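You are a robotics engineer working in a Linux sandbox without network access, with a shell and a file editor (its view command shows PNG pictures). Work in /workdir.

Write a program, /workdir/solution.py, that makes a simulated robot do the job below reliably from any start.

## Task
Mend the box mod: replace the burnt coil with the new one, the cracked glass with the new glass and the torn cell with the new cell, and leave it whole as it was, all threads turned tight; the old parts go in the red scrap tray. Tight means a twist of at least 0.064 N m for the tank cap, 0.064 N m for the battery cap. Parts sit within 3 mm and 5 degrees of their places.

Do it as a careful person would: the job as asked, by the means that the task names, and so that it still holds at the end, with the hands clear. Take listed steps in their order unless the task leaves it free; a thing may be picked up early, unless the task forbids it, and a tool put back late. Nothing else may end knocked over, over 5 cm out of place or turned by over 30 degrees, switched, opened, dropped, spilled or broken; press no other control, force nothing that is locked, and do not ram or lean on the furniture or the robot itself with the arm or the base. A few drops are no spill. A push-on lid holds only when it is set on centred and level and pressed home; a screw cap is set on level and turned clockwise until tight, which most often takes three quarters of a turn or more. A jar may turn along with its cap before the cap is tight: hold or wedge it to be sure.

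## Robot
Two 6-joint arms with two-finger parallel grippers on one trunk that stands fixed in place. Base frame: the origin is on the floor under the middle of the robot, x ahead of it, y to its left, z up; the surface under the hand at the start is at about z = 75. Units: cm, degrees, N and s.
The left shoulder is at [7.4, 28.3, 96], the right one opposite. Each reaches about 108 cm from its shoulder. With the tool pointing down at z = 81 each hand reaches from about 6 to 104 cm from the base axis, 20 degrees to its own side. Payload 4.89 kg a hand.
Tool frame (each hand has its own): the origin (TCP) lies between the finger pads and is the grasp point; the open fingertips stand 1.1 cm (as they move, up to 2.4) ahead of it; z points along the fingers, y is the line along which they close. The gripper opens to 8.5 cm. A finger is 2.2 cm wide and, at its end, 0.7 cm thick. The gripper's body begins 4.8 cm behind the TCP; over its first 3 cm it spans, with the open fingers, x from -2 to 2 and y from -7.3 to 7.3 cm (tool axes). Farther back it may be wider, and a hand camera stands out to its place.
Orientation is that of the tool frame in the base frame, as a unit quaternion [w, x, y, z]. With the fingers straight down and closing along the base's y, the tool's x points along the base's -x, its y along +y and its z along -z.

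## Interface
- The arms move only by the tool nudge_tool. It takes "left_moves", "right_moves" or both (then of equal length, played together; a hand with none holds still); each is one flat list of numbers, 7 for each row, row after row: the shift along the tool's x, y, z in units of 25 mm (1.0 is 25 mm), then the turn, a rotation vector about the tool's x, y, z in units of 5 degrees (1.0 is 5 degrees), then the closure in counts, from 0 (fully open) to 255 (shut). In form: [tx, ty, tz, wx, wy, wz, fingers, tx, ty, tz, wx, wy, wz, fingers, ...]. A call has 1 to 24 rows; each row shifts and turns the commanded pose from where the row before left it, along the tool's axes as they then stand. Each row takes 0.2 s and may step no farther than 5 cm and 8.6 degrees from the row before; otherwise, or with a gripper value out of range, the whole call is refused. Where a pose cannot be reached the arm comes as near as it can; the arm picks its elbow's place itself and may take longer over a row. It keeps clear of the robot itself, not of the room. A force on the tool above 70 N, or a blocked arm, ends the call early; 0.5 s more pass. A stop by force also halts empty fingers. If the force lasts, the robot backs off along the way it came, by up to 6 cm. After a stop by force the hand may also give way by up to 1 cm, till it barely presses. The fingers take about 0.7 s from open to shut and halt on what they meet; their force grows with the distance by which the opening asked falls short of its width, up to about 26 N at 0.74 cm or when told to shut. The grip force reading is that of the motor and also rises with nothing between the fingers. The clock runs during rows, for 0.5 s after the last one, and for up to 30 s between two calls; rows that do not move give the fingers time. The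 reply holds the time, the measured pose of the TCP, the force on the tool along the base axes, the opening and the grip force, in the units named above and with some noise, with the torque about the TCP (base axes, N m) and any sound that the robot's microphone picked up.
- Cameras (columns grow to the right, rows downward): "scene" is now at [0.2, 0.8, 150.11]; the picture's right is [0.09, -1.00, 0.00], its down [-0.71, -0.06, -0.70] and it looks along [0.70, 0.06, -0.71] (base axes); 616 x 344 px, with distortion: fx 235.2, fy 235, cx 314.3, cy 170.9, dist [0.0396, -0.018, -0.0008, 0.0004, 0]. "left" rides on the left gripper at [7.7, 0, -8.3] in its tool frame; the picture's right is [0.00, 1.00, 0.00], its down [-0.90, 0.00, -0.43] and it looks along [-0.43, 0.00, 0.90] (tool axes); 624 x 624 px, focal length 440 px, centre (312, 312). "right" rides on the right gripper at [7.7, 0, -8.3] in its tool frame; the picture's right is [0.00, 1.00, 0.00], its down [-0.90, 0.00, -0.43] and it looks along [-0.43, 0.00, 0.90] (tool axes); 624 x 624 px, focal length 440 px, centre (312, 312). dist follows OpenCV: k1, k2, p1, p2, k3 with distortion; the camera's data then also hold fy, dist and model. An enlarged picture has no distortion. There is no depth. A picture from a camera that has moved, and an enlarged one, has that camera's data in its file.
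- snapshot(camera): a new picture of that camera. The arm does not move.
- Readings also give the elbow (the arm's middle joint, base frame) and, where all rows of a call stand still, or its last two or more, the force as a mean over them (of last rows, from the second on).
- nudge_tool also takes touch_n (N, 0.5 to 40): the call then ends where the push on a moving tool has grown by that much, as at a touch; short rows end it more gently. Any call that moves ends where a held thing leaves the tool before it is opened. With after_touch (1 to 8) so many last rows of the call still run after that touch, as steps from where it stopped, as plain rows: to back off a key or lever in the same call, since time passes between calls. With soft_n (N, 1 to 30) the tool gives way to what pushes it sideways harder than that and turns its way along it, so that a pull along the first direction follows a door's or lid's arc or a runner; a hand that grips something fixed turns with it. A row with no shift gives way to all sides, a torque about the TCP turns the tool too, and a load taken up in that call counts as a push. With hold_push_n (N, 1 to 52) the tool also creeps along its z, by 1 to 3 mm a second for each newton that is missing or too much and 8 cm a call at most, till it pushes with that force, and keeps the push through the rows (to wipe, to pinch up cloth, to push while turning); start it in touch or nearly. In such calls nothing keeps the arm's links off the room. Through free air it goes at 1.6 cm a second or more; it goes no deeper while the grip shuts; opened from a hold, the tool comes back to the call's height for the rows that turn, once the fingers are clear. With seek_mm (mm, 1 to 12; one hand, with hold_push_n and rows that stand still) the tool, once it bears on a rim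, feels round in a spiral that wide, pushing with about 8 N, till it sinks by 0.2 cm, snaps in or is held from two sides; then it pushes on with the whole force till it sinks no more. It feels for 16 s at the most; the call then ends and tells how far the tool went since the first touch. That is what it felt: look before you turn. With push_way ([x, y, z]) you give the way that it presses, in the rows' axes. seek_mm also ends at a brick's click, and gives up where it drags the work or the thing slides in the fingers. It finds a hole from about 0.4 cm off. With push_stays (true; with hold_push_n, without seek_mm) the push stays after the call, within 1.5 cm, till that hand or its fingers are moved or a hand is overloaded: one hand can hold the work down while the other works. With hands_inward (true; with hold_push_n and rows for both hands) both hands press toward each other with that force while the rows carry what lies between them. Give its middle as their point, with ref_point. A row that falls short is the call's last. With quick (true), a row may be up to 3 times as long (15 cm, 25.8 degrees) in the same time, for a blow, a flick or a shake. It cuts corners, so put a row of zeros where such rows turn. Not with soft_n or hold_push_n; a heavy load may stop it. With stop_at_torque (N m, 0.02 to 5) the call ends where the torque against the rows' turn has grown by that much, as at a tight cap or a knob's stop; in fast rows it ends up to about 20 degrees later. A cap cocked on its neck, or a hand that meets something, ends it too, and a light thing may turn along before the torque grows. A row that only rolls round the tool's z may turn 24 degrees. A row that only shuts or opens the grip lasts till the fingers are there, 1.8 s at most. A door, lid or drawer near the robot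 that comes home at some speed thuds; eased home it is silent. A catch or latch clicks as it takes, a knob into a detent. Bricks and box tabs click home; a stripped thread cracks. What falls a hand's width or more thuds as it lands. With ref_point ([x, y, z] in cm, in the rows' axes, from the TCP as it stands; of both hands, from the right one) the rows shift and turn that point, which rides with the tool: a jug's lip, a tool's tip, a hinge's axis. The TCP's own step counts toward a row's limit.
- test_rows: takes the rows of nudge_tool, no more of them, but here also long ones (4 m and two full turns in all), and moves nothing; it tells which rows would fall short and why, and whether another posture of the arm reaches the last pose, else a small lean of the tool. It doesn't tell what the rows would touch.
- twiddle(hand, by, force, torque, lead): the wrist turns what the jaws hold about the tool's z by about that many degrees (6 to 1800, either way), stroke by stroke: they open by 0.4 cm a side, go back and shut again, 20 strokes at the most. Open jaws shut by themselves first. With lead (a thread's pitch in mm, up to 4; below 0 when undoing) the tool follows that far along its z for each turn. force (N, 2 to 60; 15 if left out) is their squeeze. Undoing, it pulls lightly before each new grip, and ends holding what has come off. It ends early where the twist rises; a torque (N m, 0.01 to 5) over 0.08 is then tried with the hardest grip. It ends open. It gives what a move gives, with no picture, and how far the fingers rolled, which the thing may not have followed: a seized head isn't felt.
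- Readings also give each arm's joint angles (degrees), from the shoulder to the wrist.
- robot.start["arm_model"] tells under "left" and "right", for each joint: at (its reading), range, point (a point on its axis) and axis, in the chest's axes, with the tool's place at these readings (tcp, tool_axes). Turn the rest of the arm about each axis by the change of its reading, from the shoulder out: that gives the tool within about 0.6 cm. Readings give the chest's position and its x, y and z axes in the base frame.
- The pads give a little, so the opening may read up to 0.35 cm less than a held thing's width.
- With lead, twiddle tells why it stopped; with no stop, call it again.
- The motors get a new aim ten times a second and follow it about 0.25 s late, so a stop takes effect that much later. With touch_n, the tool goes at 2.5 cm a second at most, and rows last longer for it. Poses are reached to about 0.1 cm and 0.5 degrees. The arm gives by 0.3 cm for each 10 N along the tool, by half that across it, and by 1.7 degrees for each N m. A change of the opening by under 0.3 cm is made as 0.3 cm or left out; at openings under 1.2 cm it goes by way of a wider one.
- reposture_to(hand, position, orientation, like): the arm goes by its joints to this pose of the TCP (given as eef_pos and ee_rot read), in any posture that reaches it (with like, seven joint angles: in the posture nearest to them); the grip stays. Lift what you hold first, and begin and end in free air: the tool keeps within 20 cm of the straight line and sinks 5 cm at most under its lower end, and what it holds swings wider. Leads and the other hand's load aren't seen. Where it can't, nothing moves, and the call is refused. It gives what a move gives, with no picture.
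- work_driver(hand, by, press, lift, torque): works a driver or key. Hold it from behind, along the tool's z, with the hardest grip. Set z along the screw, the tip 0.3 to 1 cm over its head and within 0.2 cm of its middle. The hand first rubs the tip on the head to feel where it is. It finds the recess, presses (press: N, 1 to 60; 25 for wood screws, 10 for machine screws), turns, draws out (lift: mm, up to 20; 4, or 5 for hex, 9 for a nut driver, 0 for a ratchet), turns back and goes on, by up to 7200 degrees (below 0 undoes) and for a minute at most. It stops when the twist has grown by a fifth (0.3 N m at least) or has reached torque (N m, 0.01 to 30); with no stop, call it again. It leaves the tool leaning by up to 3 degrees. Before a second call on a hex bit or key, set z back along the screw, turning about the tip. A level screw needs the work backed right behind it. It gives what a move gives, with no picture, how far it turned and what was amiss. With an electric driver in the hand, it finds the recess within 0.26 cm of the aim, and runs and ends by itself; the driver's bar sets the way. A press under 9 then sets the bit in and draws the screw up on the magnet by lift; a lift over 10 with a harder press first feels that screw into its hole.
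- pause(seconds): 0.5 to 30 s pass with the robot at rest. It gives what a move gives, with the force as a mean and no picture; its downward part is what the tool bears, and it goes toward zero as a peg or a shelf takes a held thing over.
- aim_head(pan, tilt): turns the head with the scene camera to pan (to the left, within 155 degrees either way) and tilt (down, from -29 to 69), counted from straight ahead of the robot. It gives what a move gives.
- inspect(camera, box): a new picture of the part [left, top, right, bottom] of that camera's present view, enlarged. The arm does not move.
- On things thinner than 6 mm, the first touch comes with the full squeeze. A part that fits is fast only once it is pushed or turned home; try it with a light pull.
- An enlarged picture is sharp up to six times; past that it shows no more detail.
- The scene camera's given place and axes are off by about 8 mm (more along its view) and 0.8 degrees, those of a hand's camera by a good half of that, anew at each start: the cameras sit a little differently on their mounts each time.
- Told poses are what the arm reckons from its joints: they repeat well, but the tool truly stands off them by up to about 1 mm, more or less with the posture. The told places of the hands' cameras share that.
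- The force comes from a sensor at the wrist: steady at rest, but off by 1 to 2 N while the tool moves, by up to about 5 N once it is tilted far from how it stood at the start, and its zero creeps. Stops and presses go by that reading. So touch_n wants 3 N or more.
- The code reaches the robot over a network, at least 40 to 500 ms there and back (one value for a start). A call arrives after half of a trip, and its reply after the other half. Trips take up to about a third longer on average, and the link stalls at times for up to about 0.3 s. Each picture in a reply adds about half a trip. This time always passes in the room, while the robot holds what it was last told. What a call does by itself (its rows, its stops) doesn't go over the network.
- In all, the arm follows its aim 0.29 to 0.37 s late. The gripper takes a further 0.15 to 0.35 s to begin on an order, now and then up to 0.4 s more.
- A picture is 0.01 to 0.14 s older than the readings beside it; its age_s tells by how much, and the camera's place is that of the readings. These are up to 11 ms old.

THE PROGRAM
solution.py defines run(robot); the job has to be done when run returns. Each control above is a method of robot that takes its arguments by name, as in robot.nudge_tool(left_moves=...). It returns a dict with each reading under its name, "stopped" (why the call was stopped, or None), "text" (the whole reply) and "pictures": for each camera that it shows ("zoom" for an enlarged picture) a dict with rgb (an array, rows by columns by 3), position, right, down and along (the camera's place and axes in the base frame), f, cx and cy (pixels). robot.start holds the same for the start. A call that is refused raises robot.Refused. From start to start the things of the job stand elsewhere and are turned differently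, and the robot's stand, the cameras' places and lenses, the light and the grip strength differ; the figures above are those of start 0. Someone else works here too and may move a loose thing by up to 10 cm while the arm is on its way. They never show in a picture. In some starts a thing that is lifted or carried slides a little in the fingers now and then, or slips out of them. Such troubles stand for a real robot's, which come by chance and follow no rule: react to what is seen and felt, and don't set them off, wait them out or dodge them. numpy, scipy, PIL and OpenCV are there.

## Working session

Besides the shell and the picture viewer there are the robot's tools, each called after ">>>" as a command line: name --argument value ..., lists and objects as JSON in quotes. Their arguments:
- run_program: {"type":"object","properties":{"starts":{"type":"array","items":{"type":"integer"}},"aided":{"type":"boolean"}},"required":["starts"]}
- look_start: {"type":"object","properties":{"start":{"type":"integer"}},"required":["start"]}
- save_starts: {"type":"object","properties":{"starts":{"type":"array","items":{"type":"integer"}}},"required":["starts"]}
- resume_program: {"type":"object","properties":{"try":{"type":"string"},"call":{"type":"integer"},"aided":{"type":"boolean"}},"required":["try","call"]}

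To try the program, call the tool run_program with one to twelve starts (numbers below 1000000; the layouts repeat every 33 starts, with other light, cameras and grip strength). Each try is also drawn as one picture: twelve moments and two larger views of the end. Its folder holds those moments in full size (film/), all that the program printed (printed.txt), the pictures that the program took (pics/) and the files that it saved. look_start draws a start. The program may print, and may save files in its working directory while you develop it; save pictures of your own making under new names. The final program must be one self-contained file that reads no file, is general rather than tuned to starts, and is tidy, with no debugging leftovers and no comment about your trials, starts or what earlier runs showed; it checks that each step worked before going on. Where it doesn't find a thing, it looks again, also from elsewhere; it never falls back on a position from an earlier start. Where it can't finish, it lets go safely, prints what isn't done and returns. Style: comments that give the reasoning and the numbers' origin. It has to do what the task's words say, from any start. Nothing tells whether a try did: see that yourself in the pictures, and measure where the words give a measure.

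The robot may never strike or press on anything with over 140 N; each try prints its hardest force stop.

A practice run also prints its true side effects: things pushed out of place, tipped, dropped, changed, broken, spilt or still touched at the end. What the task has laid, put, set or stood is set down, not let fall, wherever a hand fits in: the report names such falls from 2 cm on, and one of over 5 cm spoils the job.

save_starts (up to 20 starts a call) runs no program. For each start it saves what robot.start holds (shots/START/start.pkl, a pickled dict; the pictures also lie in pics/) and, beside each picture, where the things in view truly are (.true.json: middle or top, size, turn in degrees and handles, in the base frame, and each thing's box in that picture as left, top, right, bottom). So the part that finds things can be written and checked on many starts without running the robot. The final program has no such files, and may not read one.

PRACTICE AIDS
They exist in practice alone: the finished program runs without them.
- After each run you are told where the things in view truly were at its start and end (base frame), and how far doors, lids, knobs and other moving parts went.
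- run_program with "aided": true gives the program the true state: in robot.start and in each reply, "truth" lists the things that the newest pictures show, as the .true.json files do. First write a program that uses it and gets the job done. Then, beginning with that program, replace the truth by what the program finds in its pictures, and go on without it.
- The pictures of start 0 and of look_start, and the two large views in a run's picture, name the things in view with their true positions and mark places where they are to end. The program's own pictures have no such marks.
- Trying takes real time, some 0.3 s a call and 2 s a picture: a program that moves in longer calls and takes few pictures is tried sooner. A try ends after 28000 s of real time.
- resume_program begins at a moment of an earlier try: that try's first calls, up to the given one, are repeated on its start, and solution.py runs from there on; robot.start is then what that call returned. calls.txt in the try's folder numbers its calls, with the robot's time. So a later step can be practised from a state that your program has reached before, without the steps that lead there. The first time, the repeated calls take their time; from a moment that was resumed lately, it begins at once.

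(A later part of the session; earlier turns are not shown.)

View /tmp/m.png

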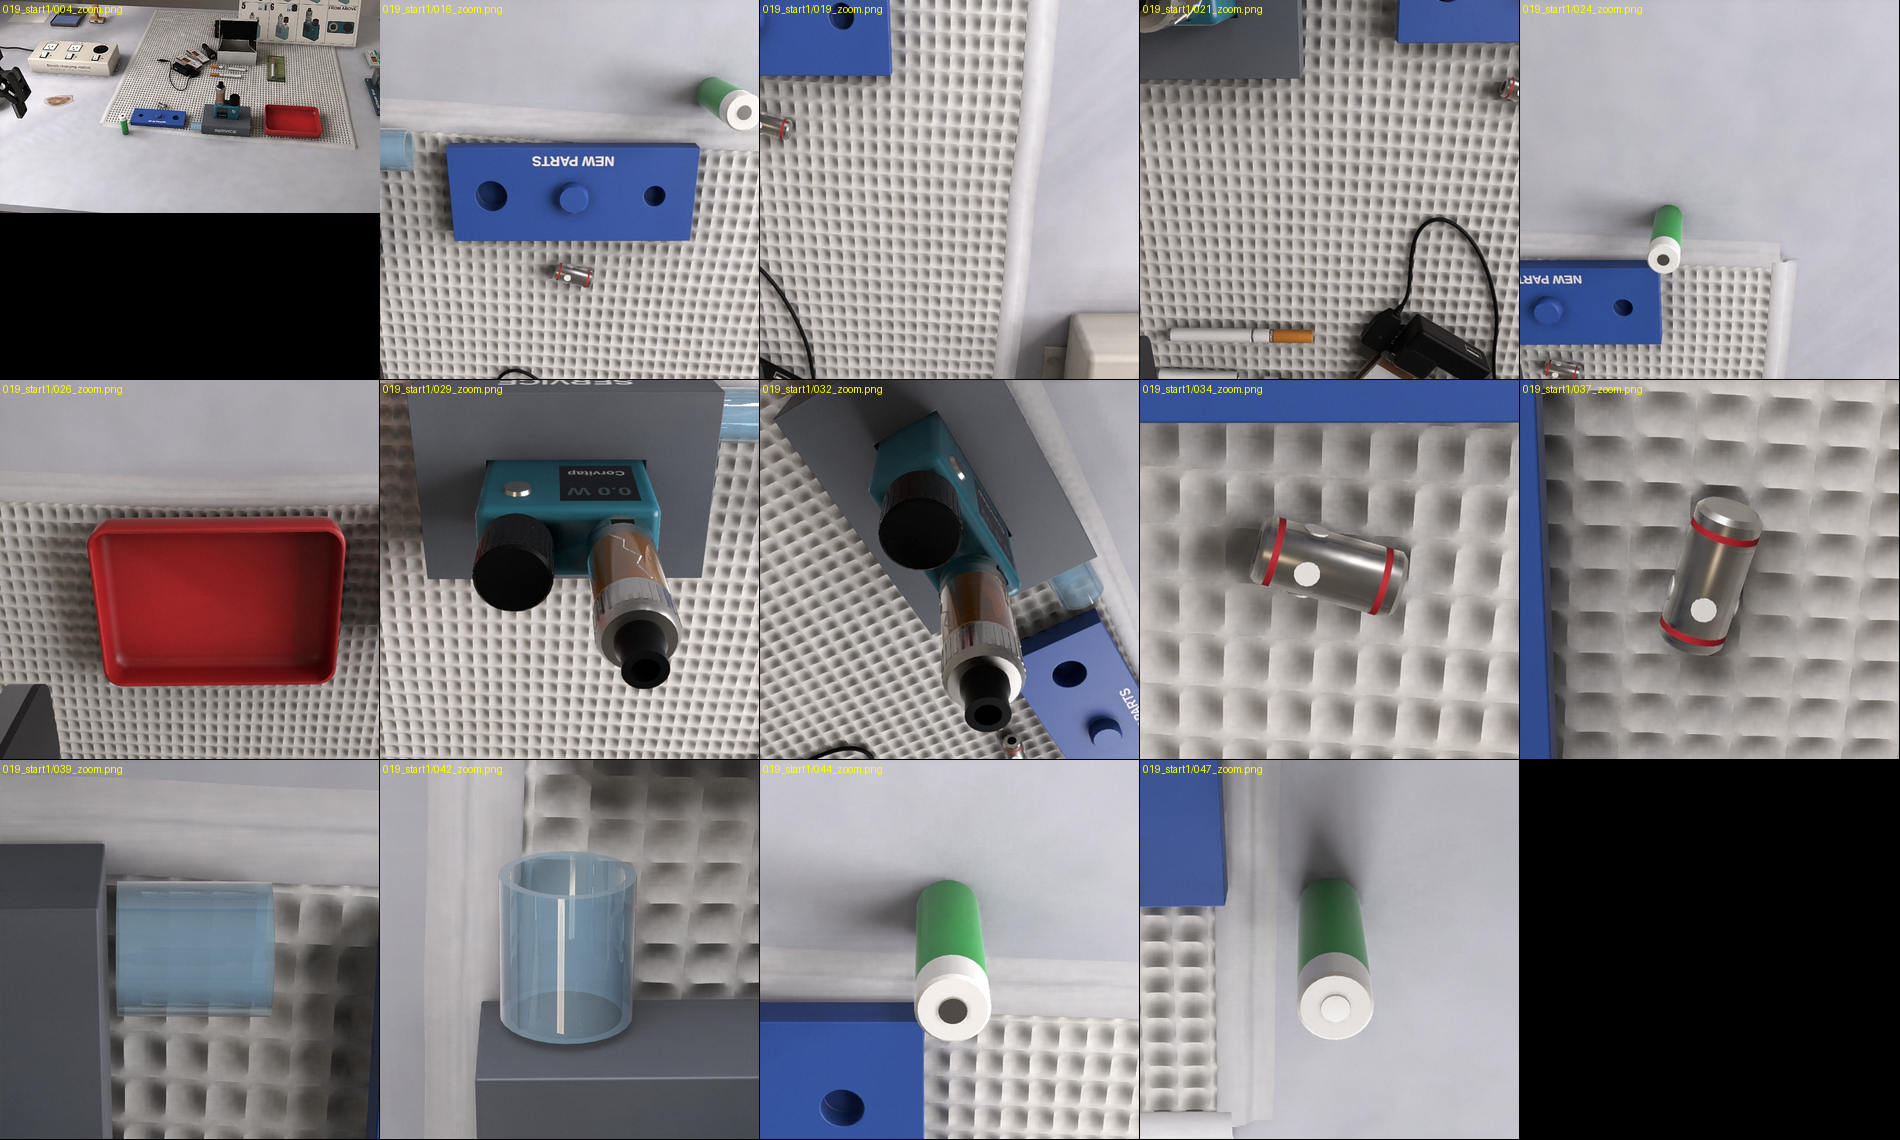

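>>> run_program --starts '[33,2,3,4,5,6,7,8,9,10]' --aided true

```text
start 33: the program ran to its end; ended at 63 s after 38 calls; force stops 0; side effects: none; picture: runs/020_start33/film.png
truly, at the start (base frame, cm): new glass middle [80.0, 26.9, 76.7], turned -86.0 degrees; new cell middle [72.1, 13.6, 78.5], turned 78.0 degrees; new coil middle [69.0, 21.4, 75.6], turned -19.0 degrees; tank cap middle [74.8, 4.7, 88.0], turned -90.0 degrees; battery cap middle [74.8, 0.9, 84.5], turned -90.0 degrees; cracked glass middle [74.8, 4.7, 85.9], turned -90.0 degrees; scrap tray top [76.2, -14.7, 75.7], turned -99.0 degrees; red scrap tray middle [76.2, -14.7, 76.5], turned -99.0 degrees; new parts holder middle [74.8, 22.0, 76.3], turned -90.0 degrees; box mod middle [74.8, 2.8, 80.5], turned -90.0 degrees
truly, at the end (base frame, cm): new glass middle [80.0, 26.9, 76.7], turned -86.0 degrees; new cell middle [72.1, 13.6, 78.5], turned 78.0 degrees; new coil middle [69.0, 21.4, 75.6], turned -19.0 degrees; tank cap middle [74.8, 4.7, 88.0], turned -90.0 degrees; battery cap middle [74.8, 0.9, 84.5], turned -90.0 degrees; cracked glass middle [74.8, 4.7, 85.9], turned -90.0 degrees; scrap tray top [76.2, -14.7, 75.7], turned -99.0 degrees; box mod middle [74.8, 2.8, 80.5], turned -90.0 degrees; service cradle middle [74.8, 2.8, 77.0], turned -90.0 degrees; new parts holder middle [74.8, 22.0, 76.3], turned -90.0 degrees; charging lead middle [95.0, 20.2, 75.5]; red scrap tray middle [76.2, -14.7, 76.5], turned -99.0 degrees; USB plug middle [97.4, 14.3, 75.8], turned -123.0 degrees; assembled e-cigarette's cartridge middle [97.8, 7.8, 75.8], turned 178.0 degrees; assembled e-cigarette's atomiser middle [97.7, 6.0, 75.8], turned 178.0 degrees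; assembled e-cigarette's battery middle [97.6, 2.1, 75.8], turned 178.0 degrees
truly, parts that move: puff tester's pump knob slides from 0 (shut) to 78 (open) mm: -0 at the start, -0 to -0 on the way, -0 at the end; 12 V socket switch turns from -12 (shut) to 12 (open) degrees: -12 at the start, -12 to -12 on the way, -12 at the end; near tobacco pack's tray slides from 0 (shut) to 78 (open) mm: 0 at the start, 0 to 0 on the way, 0 at the end; adapter's folding pins turns from 0 (shut) to 90 (open) degrees: 0 at the start, 0 to 0 on the way, 0 at the end; blister cover turns from 0 (shut) to 120 (open) degrees: -0 at the start, -0 to -0 on the way, -0 at the end
0.9647443890571594
0.9992592930793762

start 2: the program ran to its end; ended at 67 s after 40 calls; force stops 0; side effects: none; picture: runs/020_start2/film.png
truly, at the start (base frame, cm): new glass middle [89.9, 19.1, 76.7], turned -165.0 degrees; new cell middle [79.0, 28.8, 78.2], turned -58.0 degrees; new coil middle [78.9, 18.0, 75.6], turned 166.0 degrees; tank cap middle [84.8, 4.7, 88.0], turned -90.0 degrees; battery cap middle [84.8, 0.9, 84.5], turned -90.0 degrees; cracked glass middle [84.8, 4.7, 85.9], turned -90.0 degrees; scrap tray top [86.6, -20.0, 75.7], turned -103.0 degrees; red scrap tray middle [86.6, -20.0, 76.5], turned -103.0 degrees; new parts holder middle [86.0, 24.7, 76.3], turned -94.0 degrees
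truly, at the end (base frame, cm): new glass middle [89.9, 19.1, 76.7], turned -165.0 degrees; new cell middle [79.0, 28.8, 78.2], turned -58.0 degrees; new coil middle [78.9, 18.0, 75.6], turned 166.0 degrees; tank cap middle [84.8, 4.7, 88.0], turned -90.0 degrees; battery cap middle [84.8, 0.9, 84.5], turned -90.0 degrees; cracked glass middle [84.8, 4.7, 85.9], turned -90.0 degrees; scrap tray top [86.6, -20.0, 75.7], turned -103.0 degrees; new parts holder middle [86.0, 24.7, 76.3], turned -94.0 degrees; box mod middle [84.8, 2.8, 80.5], turned -90.0 degrees; charging lead middle [105.0, 20.2, 75.5]; service cradle middle [84.8, 2.8, 77.0], turned -90.0 degrees; mains adapter middle [109.3, 18.4, 76.5], turned -124.0 degrees; USB plug middle [107.4, 14.2, 75.8], turned -123.0 degrees; tobacco cartridge pack middle [113.4, 17.1, 76.0], turned -127.0 degrees; assembled e-cigarette's cartridge middle [107.8, 7.8, 75.8], turned 178.0 degrees; assembled e-cigarette's atomiser middle [107.7, 6.0, 75.8], turned 178.0 degrees
truly, parts that move: puff tester's pump knob slides from 0 (shut) to 78 (open) mm: -0 at the start, -0 to -0 on the way, -0 at the end; adapter's folding pins turns from 0 (shut) to 90 (open) degrees: 0 at the start, 0 to 0 on the way, 0 at the end; blister cover turns from 0 (shut) to 120 (open) degrees: -0 at the start, -0 to -0 on the way, -0 at the end
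0.9893622398376465
0.9663986563682556

start 3: the program ran to its end; ended at 58 s after 38 calls; force stops 0; side effects: none; picture: runs/020_start3/film.png
truly, at the start (base frame, cm): new glass middle [79.6, 15.0, 78.1], turned 73.0 degrees; new cell middle [71.1, 19.8, 75.9], turned 90.0 degrees; new coil middle [85.6, 23.9, 75.9], turned -161.0 degrees; tank cap middle [79.8, 4.7, 88.0], turned -90.0 degrees; battery cap middle [79.8, 0.9, 84.5], turned -90.0 degrees; cracked glass middle [79.8, 4.7, 85.9], turned -90.0 degrees; scrap tray top [83.9, -19.7, 75.7], turned -70.0 degrees; new parts holder middle [79.8, 22.0, 76.3], turned -90.0 degrees; red scrap tray middle [83.9, -19.7, 76.5], turned -70.0 degrees; box mod middle [79.8, 2.8, 80.5], turned -90.0 degrees
truly, at the end (base frame, cm): new glass middle [79.6, 15.0, 78.1], turned 73.0 degrees; new cell middle [71.1, 19.8, 75.9], turned 90.0 degrees; new coil middle [85.6, 23.9, 75.9], turned -161.0 degrees; tank cap middle [79.8, 4.7, 88.0], turned -90.0 degrees; battery cap middle [79.8, 0.9, 84.5], turned -90.0 degrees; cracked glass middle [79.8, 4.7, 85.9], turned -90.0 degrees; scrap tray top [83.9, -19.7, 75.7], turned -70.0 degrees; new parts holder middle [79.8, 22.0, 76.3], turned -90.0 degrees; box mod middle [79.8, 2.8, 80.5], turned -90.0 degrees; service cradle middle [79.8, 2.8, 77.0], turned -90.0 degrees; charging lead middle [100.0, 20.2, 75.5]; USB plug middle [102.4, 14.3, 75.8], turned -123.0 degrees; mains adapter middle [104.3, 18.4, 76.5], turned -124.0 degrees; assembled e-cigarette's cartridge middle [102.8, 7.8, 75.8], turned 178.0 degrees; assembled e-cigarette's atomiser middle [102.7, 6.0, 75.8], turned 178.0 degrees; 12 V socket switch middle [101.4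, 46.2, 80.7], turned to -12.0 degrees (shut -12.0, open 12.0)
truly, parts that move: puff tester's pump knob slides from 0 (shut) to 78 (open) mm: -0 at the start, -0 to -0 on the way, -0 at the end; 12 V socket switch turns from -12 (shut) to 12 (open) degrees: -12 at the start, -12 to -12 on the way, -12 at the end; near tobacco pack's tray slides from 0 (shut) to 78 (open) mm: 0 at the start, 0 to 0 on the way, 0 at the end; adapter's folding pins turns from 0 (shut) to 90 (open) degrees: 0 at the start, 0 to 0 on the way, 0 at the end; blister cover turns from 0 (shut) to 120 (open) degrees: -0 at the start, -0 to -0 on the way, -0 at the end
0.9740738868713379
0.9906340837478638

start 4: the program ran to its end; ended at 67 s after 40 calls; force stops 0; side effects: none; picture: runs/020_start4/film.png
truly, at the start (base frame, cm): new glass middle [73.4, 20.4, 76.2], turned -87.0 degrees; new cell middle [74.0, 13.0, 78.2], turned 79.0 degrees; new coil middle [85.2, 20.3, 75.9], turned -33.0 degrees; tank cap middle [79.8, -0.3, 88.0], turned -90.0 degrees; battery cap middle [79.8, -4.1, 84.5], turned -90.0 degrees; cracked glass middle [79.8, -0.3, 85.9], turned -90.0 degrees; scrap tray top [85.0, -18.9, 75.7], turned -90.0 degrees; new parts holder middle [79.8, 17.0, 76.3], turned -90.0 degrees
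truly, at the end (base frame, cm): new glass middle [73.4, 20.4, 76.2], turned -87.0 degrees; new cell middle [74.0, 13.0, 78.2], turned 79.0 degrees; new coil middle [85.2, 20.3, 75.9], turned -33.0 degrees; tank cap middle [79.8, -0.3, 88.0], turned -90.0 degrees; battery cap middle [79.8, -4.1, 84.5], turned -90.0 degrees; cracked glass middle [79.8, -0.3, 85.9], turned -90.0 degrees; scrap tray top [85.0, -18.9, 75.7], turned -90.0 degrees; box mod middle [79.8, -2.2, 80.5], turned -90.0 degrees; new parts holder middle [79.8, 17.0, 76.3], turned -90.0 degrees; service cradle middle [79.8, -2.2, 77.0], turned -90.0 degrees; charging lead middle [100.0, 15.2, 75.5]; USB plug middle [102.4, 9.3, 75.8], turned -123.0 degrees; mains adapter middle [104.3, 13.4, 76.5], turned -124.0 degrees; assembled e-cigarette's cartridge middle [102.8, 2.8, 75.8], turned 178.0 degrees; assembled e-cigarette's atomiser middle [102.7, 1.0, 75.8], turned 178.0 degrees; red scrap tray middle [85.0, -18.9, 76.5], turned -90.0 degrees
truly, parts that move: 12 V socket switch turns from -12 (shut) to 12 (open) degrees: -12 at the start, -12 to -12 on the way, -12 at the end; puff tester's pump knob slides from 0 (shut) to 78 (open) mm: -0 at the start, -0 to -0 on the way, -0 at the end; near tobacco pack's tray slides from 0 (shut) to 78 (open) mm: 0 at the start, 0 to 0 on the way, 0 at the end; adapter's folding pins turns from 0 (shut) to 90 (open) degrees: 0 at the start, 0 to 0 on the way, 0 at the end; blister cover turns from 0 (shut) to 120 (open) degrees: -0 at the start, -0 to -0 on the way, -0 at the end
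0.9934864044189453
0.9841558337211609

start 5: the program ran to its end; ended at 85 s after 40 calls; force stops 0; side effects: none; picture: runs/020_start5/film.png
truly, at the start (base frame, cm): new glass middle [86.1, 4.7, 76.6], turned -92.0 degrees; new cell middle [74.4, 14.5, 78.2], turned -166.0 degrees; new coil middle [74.3, 24.0, 75.6], turned 103.0 degrees; tank cap middle [79.8, -5.3, 88.0], turned -90.0 degrees; battery cap middle [79.8, -9.1, 84.5], turned -90.0 degrees; cracked glass middle [79.8, -5.3, 85.9], turned -90.0 degrees; scrap tray top [84.4, -29.3, 75.7], turned -128.0 degrees; new parts holder middle [79.8, 12.0, 76.3], turned -90.0 degrees; red scrap tray middle [84.4, -29.3, 76.5], turned -128.0 degrees; box mod middle [79.8, -7.2, 80.5], turned -90.0 degrees
truly, at the end (base frame, cm): new glass middle [86.1, 4.7, 76.6], turned -92.0 degrees; new cell middle [74.4, 14.5, 78.2], turned -166.0 degrees; new coil middle [74.3, 24.0, 75.6], turned 103.0 degrees; tank cap middle [79.8, -5.3, 88.0], turned -90.0 degrees; battery cap middle [79.8, -9.1, 84.5], turned -90.0 degrees; cracked glass middle [79.8, -5.3, 85.9], turned -90.0 degrees; scrap tray top [84.4, -29.3, 75.7], turned -128.0 degrees; new parts holder middle [79.8, 12.0, 76.3], turned -90.0 degrees; box mod middle [79.8, -7.2, 80.5], turned -90.0 degrees; service cradle middle [79.8, -7.2, 77.0], turned -90.0 degrees; charging lead middle [100.0, 10.2, 75.5]; 12 V socket switch middle [101.4, 36.2, 80.7], turned to -12.0 degrees (shut -12.0, open 12.0); mains adapter middle [104.3, 8.4, 76.5], turned -124.0 degrees; USB plug middle [102.4, 4.3, 75.8], turned -123.0 degrees; charging tip middle [109.2, 16.2, 75.8], turned -2.0 degrees; tobacco cartridge pack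 middle [108.4, 7.1, 76.0], turned -127.0 degrees
truly, parts that move: 12 V socket switch turns from -12 (shut) to 12 (open) degrees: -12 at the start, -12 to -12 on the way, -12 at the end; outlet B switch turns from -12 (shut) to 12 (open) degrees: -12 at the start, -12 to -12 on the way, -12 at the end; puff tester's pump knob slides from 0 (shut) to 78 (open) mm: -0 at the start, -0 to -0 on the way, -0 at the end; adapter's folding pins turns from 0 (shut) to 90 (open) degrees: 0 at the start, 0 to 0 on the way, 0 at the end; blister cover turns from 0 (shut) to 120 (open) degrees: -0 at the start, -0 to -0 on the way, -0 at the end
0.9493799209594727
0.9923421740531921

start 6: the program ran to its end; ended at 67 s after 40 calls; force stops 0; side effects: none; picture: runs/020_start6/film.png
truly, at the start (base frame, cm): new glass middle [85.5, 3.4, 76.7], turned -43.0 degrees; new cell middle [82.2, -1.4, 78.5], turned -54.0 degrees; new coil middle [85.1, 13.3, 75.9], turned 2.0 degrees; tank cap middle [79.8, -10.3, 88.0], turned -90.0 degrees; battery cap middle [79.8, -14.1, 84.5], turned -90.0 degrees; cracked glass middle [79.8, -10.3, 85.9], turned -90.0 degrees; scrap tray top [83.6, -31.6, 75.7], turned -113.0 degrees; new parts holder middle [79.8, 7.0, 76.3], turned -90.0 degrees; box mod middle [79.8, -12.2, 80.5], turned -90.0 degrees
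truly, at the end (base frame, cm): new glass middle [85.5, 3.4, 76.7], turned -43.0 degrees; new cell middle [82.2, -1.4, 78.5], turned -54.0 degrees; new coil middle [85.1, 13.3, 75.9], turned 2.0 degrees; tank cap middle [79.8, -10.3, 88.0], turned -90.0 degrees; battery cap middle [79.8, -14.1, 84.5], turned -90.0 degrees; cracked glass middle [79.8, -10.3, 85.9], turned -90.0 degrees; scrap tray top [83.6, -31.6, 75.7], turned -113.0 degrees; new parts holder middle [79.8, 7.0, 76.3], turned -90.0 degrees; box mod middle [79.8, -12.2, 80.5], turned -90.0 degrees; service cradle middle [79.8, -12.2, 77.0], turned -90.0 degrees; charging lead middle [100.0, 5.2, 75.5]; USB plug middle [102.4, -0.7, 75.8], turned -123.0 degrees; mains adapter middle [104.3, 3.4, 76.5], turned -124.0 degrees; assembled e-cigarette's cartridge middle [102.8, -7.2, 75.8], turned 178.0 degrees; assembled e-cigarette's atomiser middle [102.7, -9.0, 75.8], turned 178.0 degrees; assembled e-cigarette's battery middle [102.6, -13.0, 75.8], turned 178.0 degrees
truly, parts that move: 12 V socket switch turns from -12 (shut) to 12 (open) degrees: -12 at the start, -12 to -12 on the way, -12 at the end; outlet B switch turns from -12 (shut) to 12 (open) degrees: -12 at the start, -12 to -12 on the way, -12 at the end; puff tester's pump knob slides from 0 (shut) to 78 (open) mm: -0 at the start, -0 to -0 on the way, -0 at the end; near tobacco pack's tray slides from 0 (shut) to 78 (open) mm: 0 at the start, 0 to 0 on the way, 0 at the end; adapter's folding pins turns from 0 (shut) to 90 (open) degrees: 0 at the start, 0 to 0 on the way, 0 at the end; blister cover turns from 0 (shut) to 120 (open) degrees: -0 at the start, -0 to -0 on the way, -0 at the end
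0.9673804640769958
0.9988651871681213

start 7: the program ran to its end; ended at 80 s after 38 calls; force stops 0; side effects: none; picture: runs/020_start7/film.png
truly, at the start (base frame, cm): new glass middle [83.8, 21.4, 78.1], turned -31.0 degrees; new cell middle [71.3, 20.0, 75.9], turned 83.0 degrees; new coil middle [74.2, 26.9, 75.6], turned -73.0 degrees; tank cap middle [79.8, 9.7, 88.0], turned -90.0 degrees; battery cap middle [79.8, 5.9, 84.5], turned -90.0 degrees; cracked glass middle [79.8, 9.7, 85.9], turned -90.0 degrees; scrap tray top [84.9, -9.2, 75.7], turned -109.0 degrees; new parts holder middle [81.7, 27.1, 76.3], turned -89.0 degrees; box mod middle [79.8, 7.8, 80.5], turned -90.0 degrees; red scrap tray middle [84.9, -9.2, 76.5], turned -109.0 degrees
truly, at the end (base frame, cm): new glass middle [83.8, 21.4, 78.1], turned -31.0 degrees; new cell middle [71.3, 20.0, 75.9], turned 83.0 degrees; new coil middle [74.2, 26.9, 75.6], turned -73.0 degrees; tank cap middle [79.8, 9.7, 88.0], turned -90.0 degrees; battery cap middle [79.8, 5.9, 84.5], turned -90.0 degrees; cracked glass middle [79.8, 9.7, 85.9], turned -90.0 degrees; scrap tray top [84.9, -9.2, 75.7], turned -109.0 degrees; new parts holder middle [81.7, 27.1, 76.3], turned -89.0 degrees; box mod middle [79.8, 7.8, 80.5], turned -90.0 degrees; service cradle middle [79.8, 7.8, 77.0], turned -90.0 degrees; charging lead middle [100.0, 25.2, 75.5]; USB plug middle [102.4, 19.3, 75.8], turned -123.0 degrees; mains adapter middle [104.3, 23.4, 76.5], turned -124.0 degrees; assembled e-cigarette's cartridge middle [102.8, 12.8, 75.8], turned 178.0 degrees; assembled e-cigarette's atomiser middle [102.8, 11.0, 75.8], turned 178.0 degrees; red scrap tray middle [84.9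, -9.2, 76.5], turned -109.0 degrees
truly, parts that move: puff tester's pump knob slides from 0 (shut) to 78 (open) mm: -0 at the start, -0 to -0 on the way, -0 at the end; 12 V socket switch turns from -12 (shut) to 12 (open) degrees: -12 at the start, -12 to -12 on the way, -12 at the end; outlet B switch turns from -12 (shut) to 12 (open) degrees: -12 at the start, -12 to -12 on the way, -12 at the end; near tobacco pack's tray slides from 0 (shut) to 78 (open) mm: 0 at the start, 0 to 0 on the way, 0 at the end; adapter's folding pins turns from 0 (shut) to 90 (open) degrees: 0 at the start, 0 to 0 on the way, 0 at the end; blister cover turns from 0 (shut) to 120 (open) degrees: -0 at the start, -0 to -0 on the way, -0 at the end
0.9827173948287964
0.9881085157394409

start 8: the program ran to its end; ended at 73 s after 40 calls; force stops 0; side effects: none; picture: runs/020_start8/film.png
truly, at the start (base frame, cm): new glass middle [79.8, 31.6, 76.4], turned 148.0 degrees; new cell middle [90.6, 32.5, 78.5], turned -15.0 degrees; new coil middle [93.4, 10.4, 75.9], turned -19.0 degrees; tank cap middle [84.8, 9.7, 88.0], turned -90.0 degrees; battery cap middle [84.8, 5.9, 84.5], turned -90.0 degrees; cracked glass middle [84.8, 9.7, 85.9], turned -90.0 degrees; scrap tray top [88.5, -14.1, 75.7], turned -74.0 degrees; new parts holder middle [84.8, 27.0, 76.3], turned -90.0 degrees; box mod middle [84.8, 7.8, 80.5], turned -90.0 degrees; service cradle middle [84.8, 7.8, 77.0], turned -90.0 degrees
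truly, at the end (base frame, cm): new glass middle [79.8, 31.6, 76.4], turned 148.0 degrees; new cell middle [90.6, 32.5, 78.5], turned -15.0 degrees; new coil middle [93.4, 10.4, 75.9], turned -19.0 degrees; tank cap middle [84.8, 9.7, 88.0], turned -90.0 degrees; battery cap middle [84.8, 5.9, 84.5], turned -90.0 degrees; cracked glass middle [84.8, 9.7, 85.9], turned -90.0 degrees; scrap tray top [88.5, -14.1, 75.7], turned -74.0 degrees; new parts holder middle [84.8, 27.0, 76.3], turned -90.0 degrees; charging lead middle [105.0, 25.2, 75.5]; 12 V socket switch middle [106.4, 51.2, 80.7], turned to -12.0 degrees (shut -12.0, open 12.0); mains adapter middle [109.3, 23.4, 76.5], turned -124.0 degrees; USB plug middle [107.4, 19.2, 75.8], turned -123.0 degrees; charging tip middle [114.2, 31.2, 75.8], turned -2.0 degrees; box mod middle [84.8, 7.8, 80.5], turned -90.0 degrees; tobacco cartridge pack middle [113.4, 22.1, 76.0], turned -127.0 degrees; near tobacco pack's tray middle [113.4, 22.1, 75.6], slid to 0.0 (shut 0.0, open 7.8)
truly, parts that move: puff tester's pump knob slides from 0 (shut) to 78 (open) mm: -0 at the start, -0 to -0 on the way, -0 at the end; 12 V socket switch turns from -12 (shut) to 12 (open) degrees: -12 at the start, -12 to -12 on the way, -12 at the end; near tobacco pack's tray slides from 0 (shut) to 78 (open) mm: 0 at the start, 0 to 0 on the way, 0 at the end; adapter's folding pins turns from 0 (shut) to 90 (open) degrees: 0 at the start, 0 to 0 on the way, 0 at the end; blister cover turns from 0 (shut) to 120 (open) degrees: -0 at the start, -0 to -0 on the way, -0 at the end
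0.9347705245018005
0.9775953888893127

start 9: the program ran to its end; ended at 63 s after 40 calls; force stops 0; side effects: none; picture: runs/020_start9/film.png
truly, at the start (base frame, cm): new glass middle [82.8, 14.1, 78.1], turned 66.0 degrees; new cell middle [90.7, 12.6, 78.5], turned 149.0 degrees; new coil middle [89.3, 1.7, 75.9], turned 85.0 degrees; tank cap middle [84.8, -10.3, 88.0], turned -90.0 degrees; battery cap middle [84.8, -14.1, 84.5], turned -90.0 degrees; cracked glass middle [84.8, -10.3, 85.9], turned -90.0 degrees; scrap tray top [87.4, -29.6, 75.7], turned -109.0 degrees; box mod middle [84.8, -12.2, 80.5], turned -90.0 degrees; red scrap tray middle [87.4, -29.6, 76.5], turned -109.0 degrees; service cradle middle [84.8, -12.2, 77.0], turned -90.0 degrees; new parts holder middle [84.8, 7.0, 76.3], turned -90.0 degrees
truly, at the end (base frame, cm): new glass middle [82.8, 14.1, 78.1], turned 66.0 degrees; new cell middle [90.7, 12.6, 78.5], turned 149.0 degrees; new coil middle [89.3, 1.7, 75.9], turned 85.0 degrees; tank cap middle [84.8, -10.3, 88.0], turned -90.0 degrees; battery cap middle [84.8, -14.1, 84.5], turned -90.0 degrees; cracked glass middle [84.8, -10.3, 85.9], turned -90.0 degrees; scrap tray top [87.4, -29.6, 75.7], turned -109.0 degrees; new parts holder middle [84.8, 7.0, 76.3], turned -90.0 degrees; charging lead middle [105.0, 5.2, 75.5]; 12 V socket switch middle [106.4, 31.2, 80.7], turned to -12.0 degrees (shut -12.0, open 12.0); mains adapter middle [109.3, 3.4, 76.5], turned -124.0 degrees; USB plug middle [107.4, -0.8, 75.8], turned -123.0 degrees; charging tip middle [114.2, 11.2, 75.8], turned -2.0 degrees; box mod middle [84.8, -12.2, 80.5], turned -90.0 degrees; outlet B switch middle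 [106.4, 40.0, 80.7], turned to -12.0 degrees (shut -12.0, open 12.0); tobacco cartridge pack middle [113.4, 2.1, 76.0], turned -127.0 degrees
truly, parts that move: 12 V socket switch turns from -12 (shut) to 12 (open) degrees: -12 at the start, -12 to -12 on the way, -12 at the end; outlet B switch turns from -12 (shut) to 12 (open) degrees: -12 at the start, -12 to -12 on the way, -12 at the end; puff tester's pump knob slides from 0 (shut) to 78 (open) mm: -0 at the start, -0 to -0 on the way, -0 at the end; blister cover turns from 0 (shut) to 120 (open) degrees: -0 at the start, -0 to -0 on the way, -0 at the end
0.9848957061767578
0.9961584210395813

start 10: the program ran to its end; ended at 68 s after 40 calls; force stops 0; side effects: none; picture: runs/020_start10/film.png
truly, at the start (base frame, cm): new glass middle [90.3, 6.4, 76.7], turned -119.0 degrees; new cell middle [79.0, 18.6, 78.2], turned -40.0 degrees; new coil middle [78.4, 12.5, 75.6], turned -1.0 degrees; tank cap middle [84.8, -5.3, 88.0], turned -90.0 degrees; battery cap middle [84.8, -9.1, 84.5], turned -90.0 degrees; cracked glass middle [84.8, -5.3, 85.9], turned -90.0 degrees; scrap tray top [87.7, -26.1, 75.7], turned -91.0 degrees
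truly, at the end (base frame, cm): new glass middle [90.3, 6.4, 76.7], turned -119.0 degrees; new cell middle [79.0, 18.6, 78.2], turned -40.0 degrees; new coil middle [78.4, 12.5, 75.6], turned -1.0 degrees; tank cap middle [84.8, -5.3, 88.0], turned -90.0 degrees; battery cap middle [84.8, -9.1, 84.5], turned -90.0 degrees; cracked glass middle [84.8, -5.3, 85.9], turned -90.0 degrees; scrap tray top [87.7, -26.1, 75.7], turned -91.0 degrees; new parts holder middle [84.8, 12.0, 76.3], turned -90.0 degrees; box mod middle [84.8, -7.2, 80.5], turned -90.0 degrees; 12 V socket switch middle [106.4, 36.2, 80.7], turned to -12.0 degrees (shut -12.0, open 12.0); service cradle middle [84.8, -7.2, 77.0], turned -90.0 degrees; charging lead middle [105.0, 10.2, 75.5]; mains adapter middle [109.3, 8.4, 76.5], turned -124.0 degrees; USB plug middle [107.4, 4.2, 75.8], turned -123.0 degrees; outlet B switch middle [106.4, 45.0, 80.7], turned to -12.0 degrees (shut -12.0, open 12.0); charging tip middle [114.2, 16.2, 75.8], turned -2.0 degrees
truly, parts that move: 12 V socket switch turns from -12 (shut) to 12 (open) degrees: -12 at the start, -12 to -12 on the way, -12 at the end; outlet B switch turns from -12 (shut) to 12 (open) degrees: -12 at the start, -12 to -12 on the way, -12 at the end; puff tester's pump knob slides from 0 (shut) to 78 (open) mm: -0 at the start, -0 to -0 on the way, -0 at the end; blister cover turns from 0 (shut) to 120 (open) degrees: -0 at the start, -0 to -0 on the way, -0 at the end
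0.9840829372406006
0.9491610527038574
```

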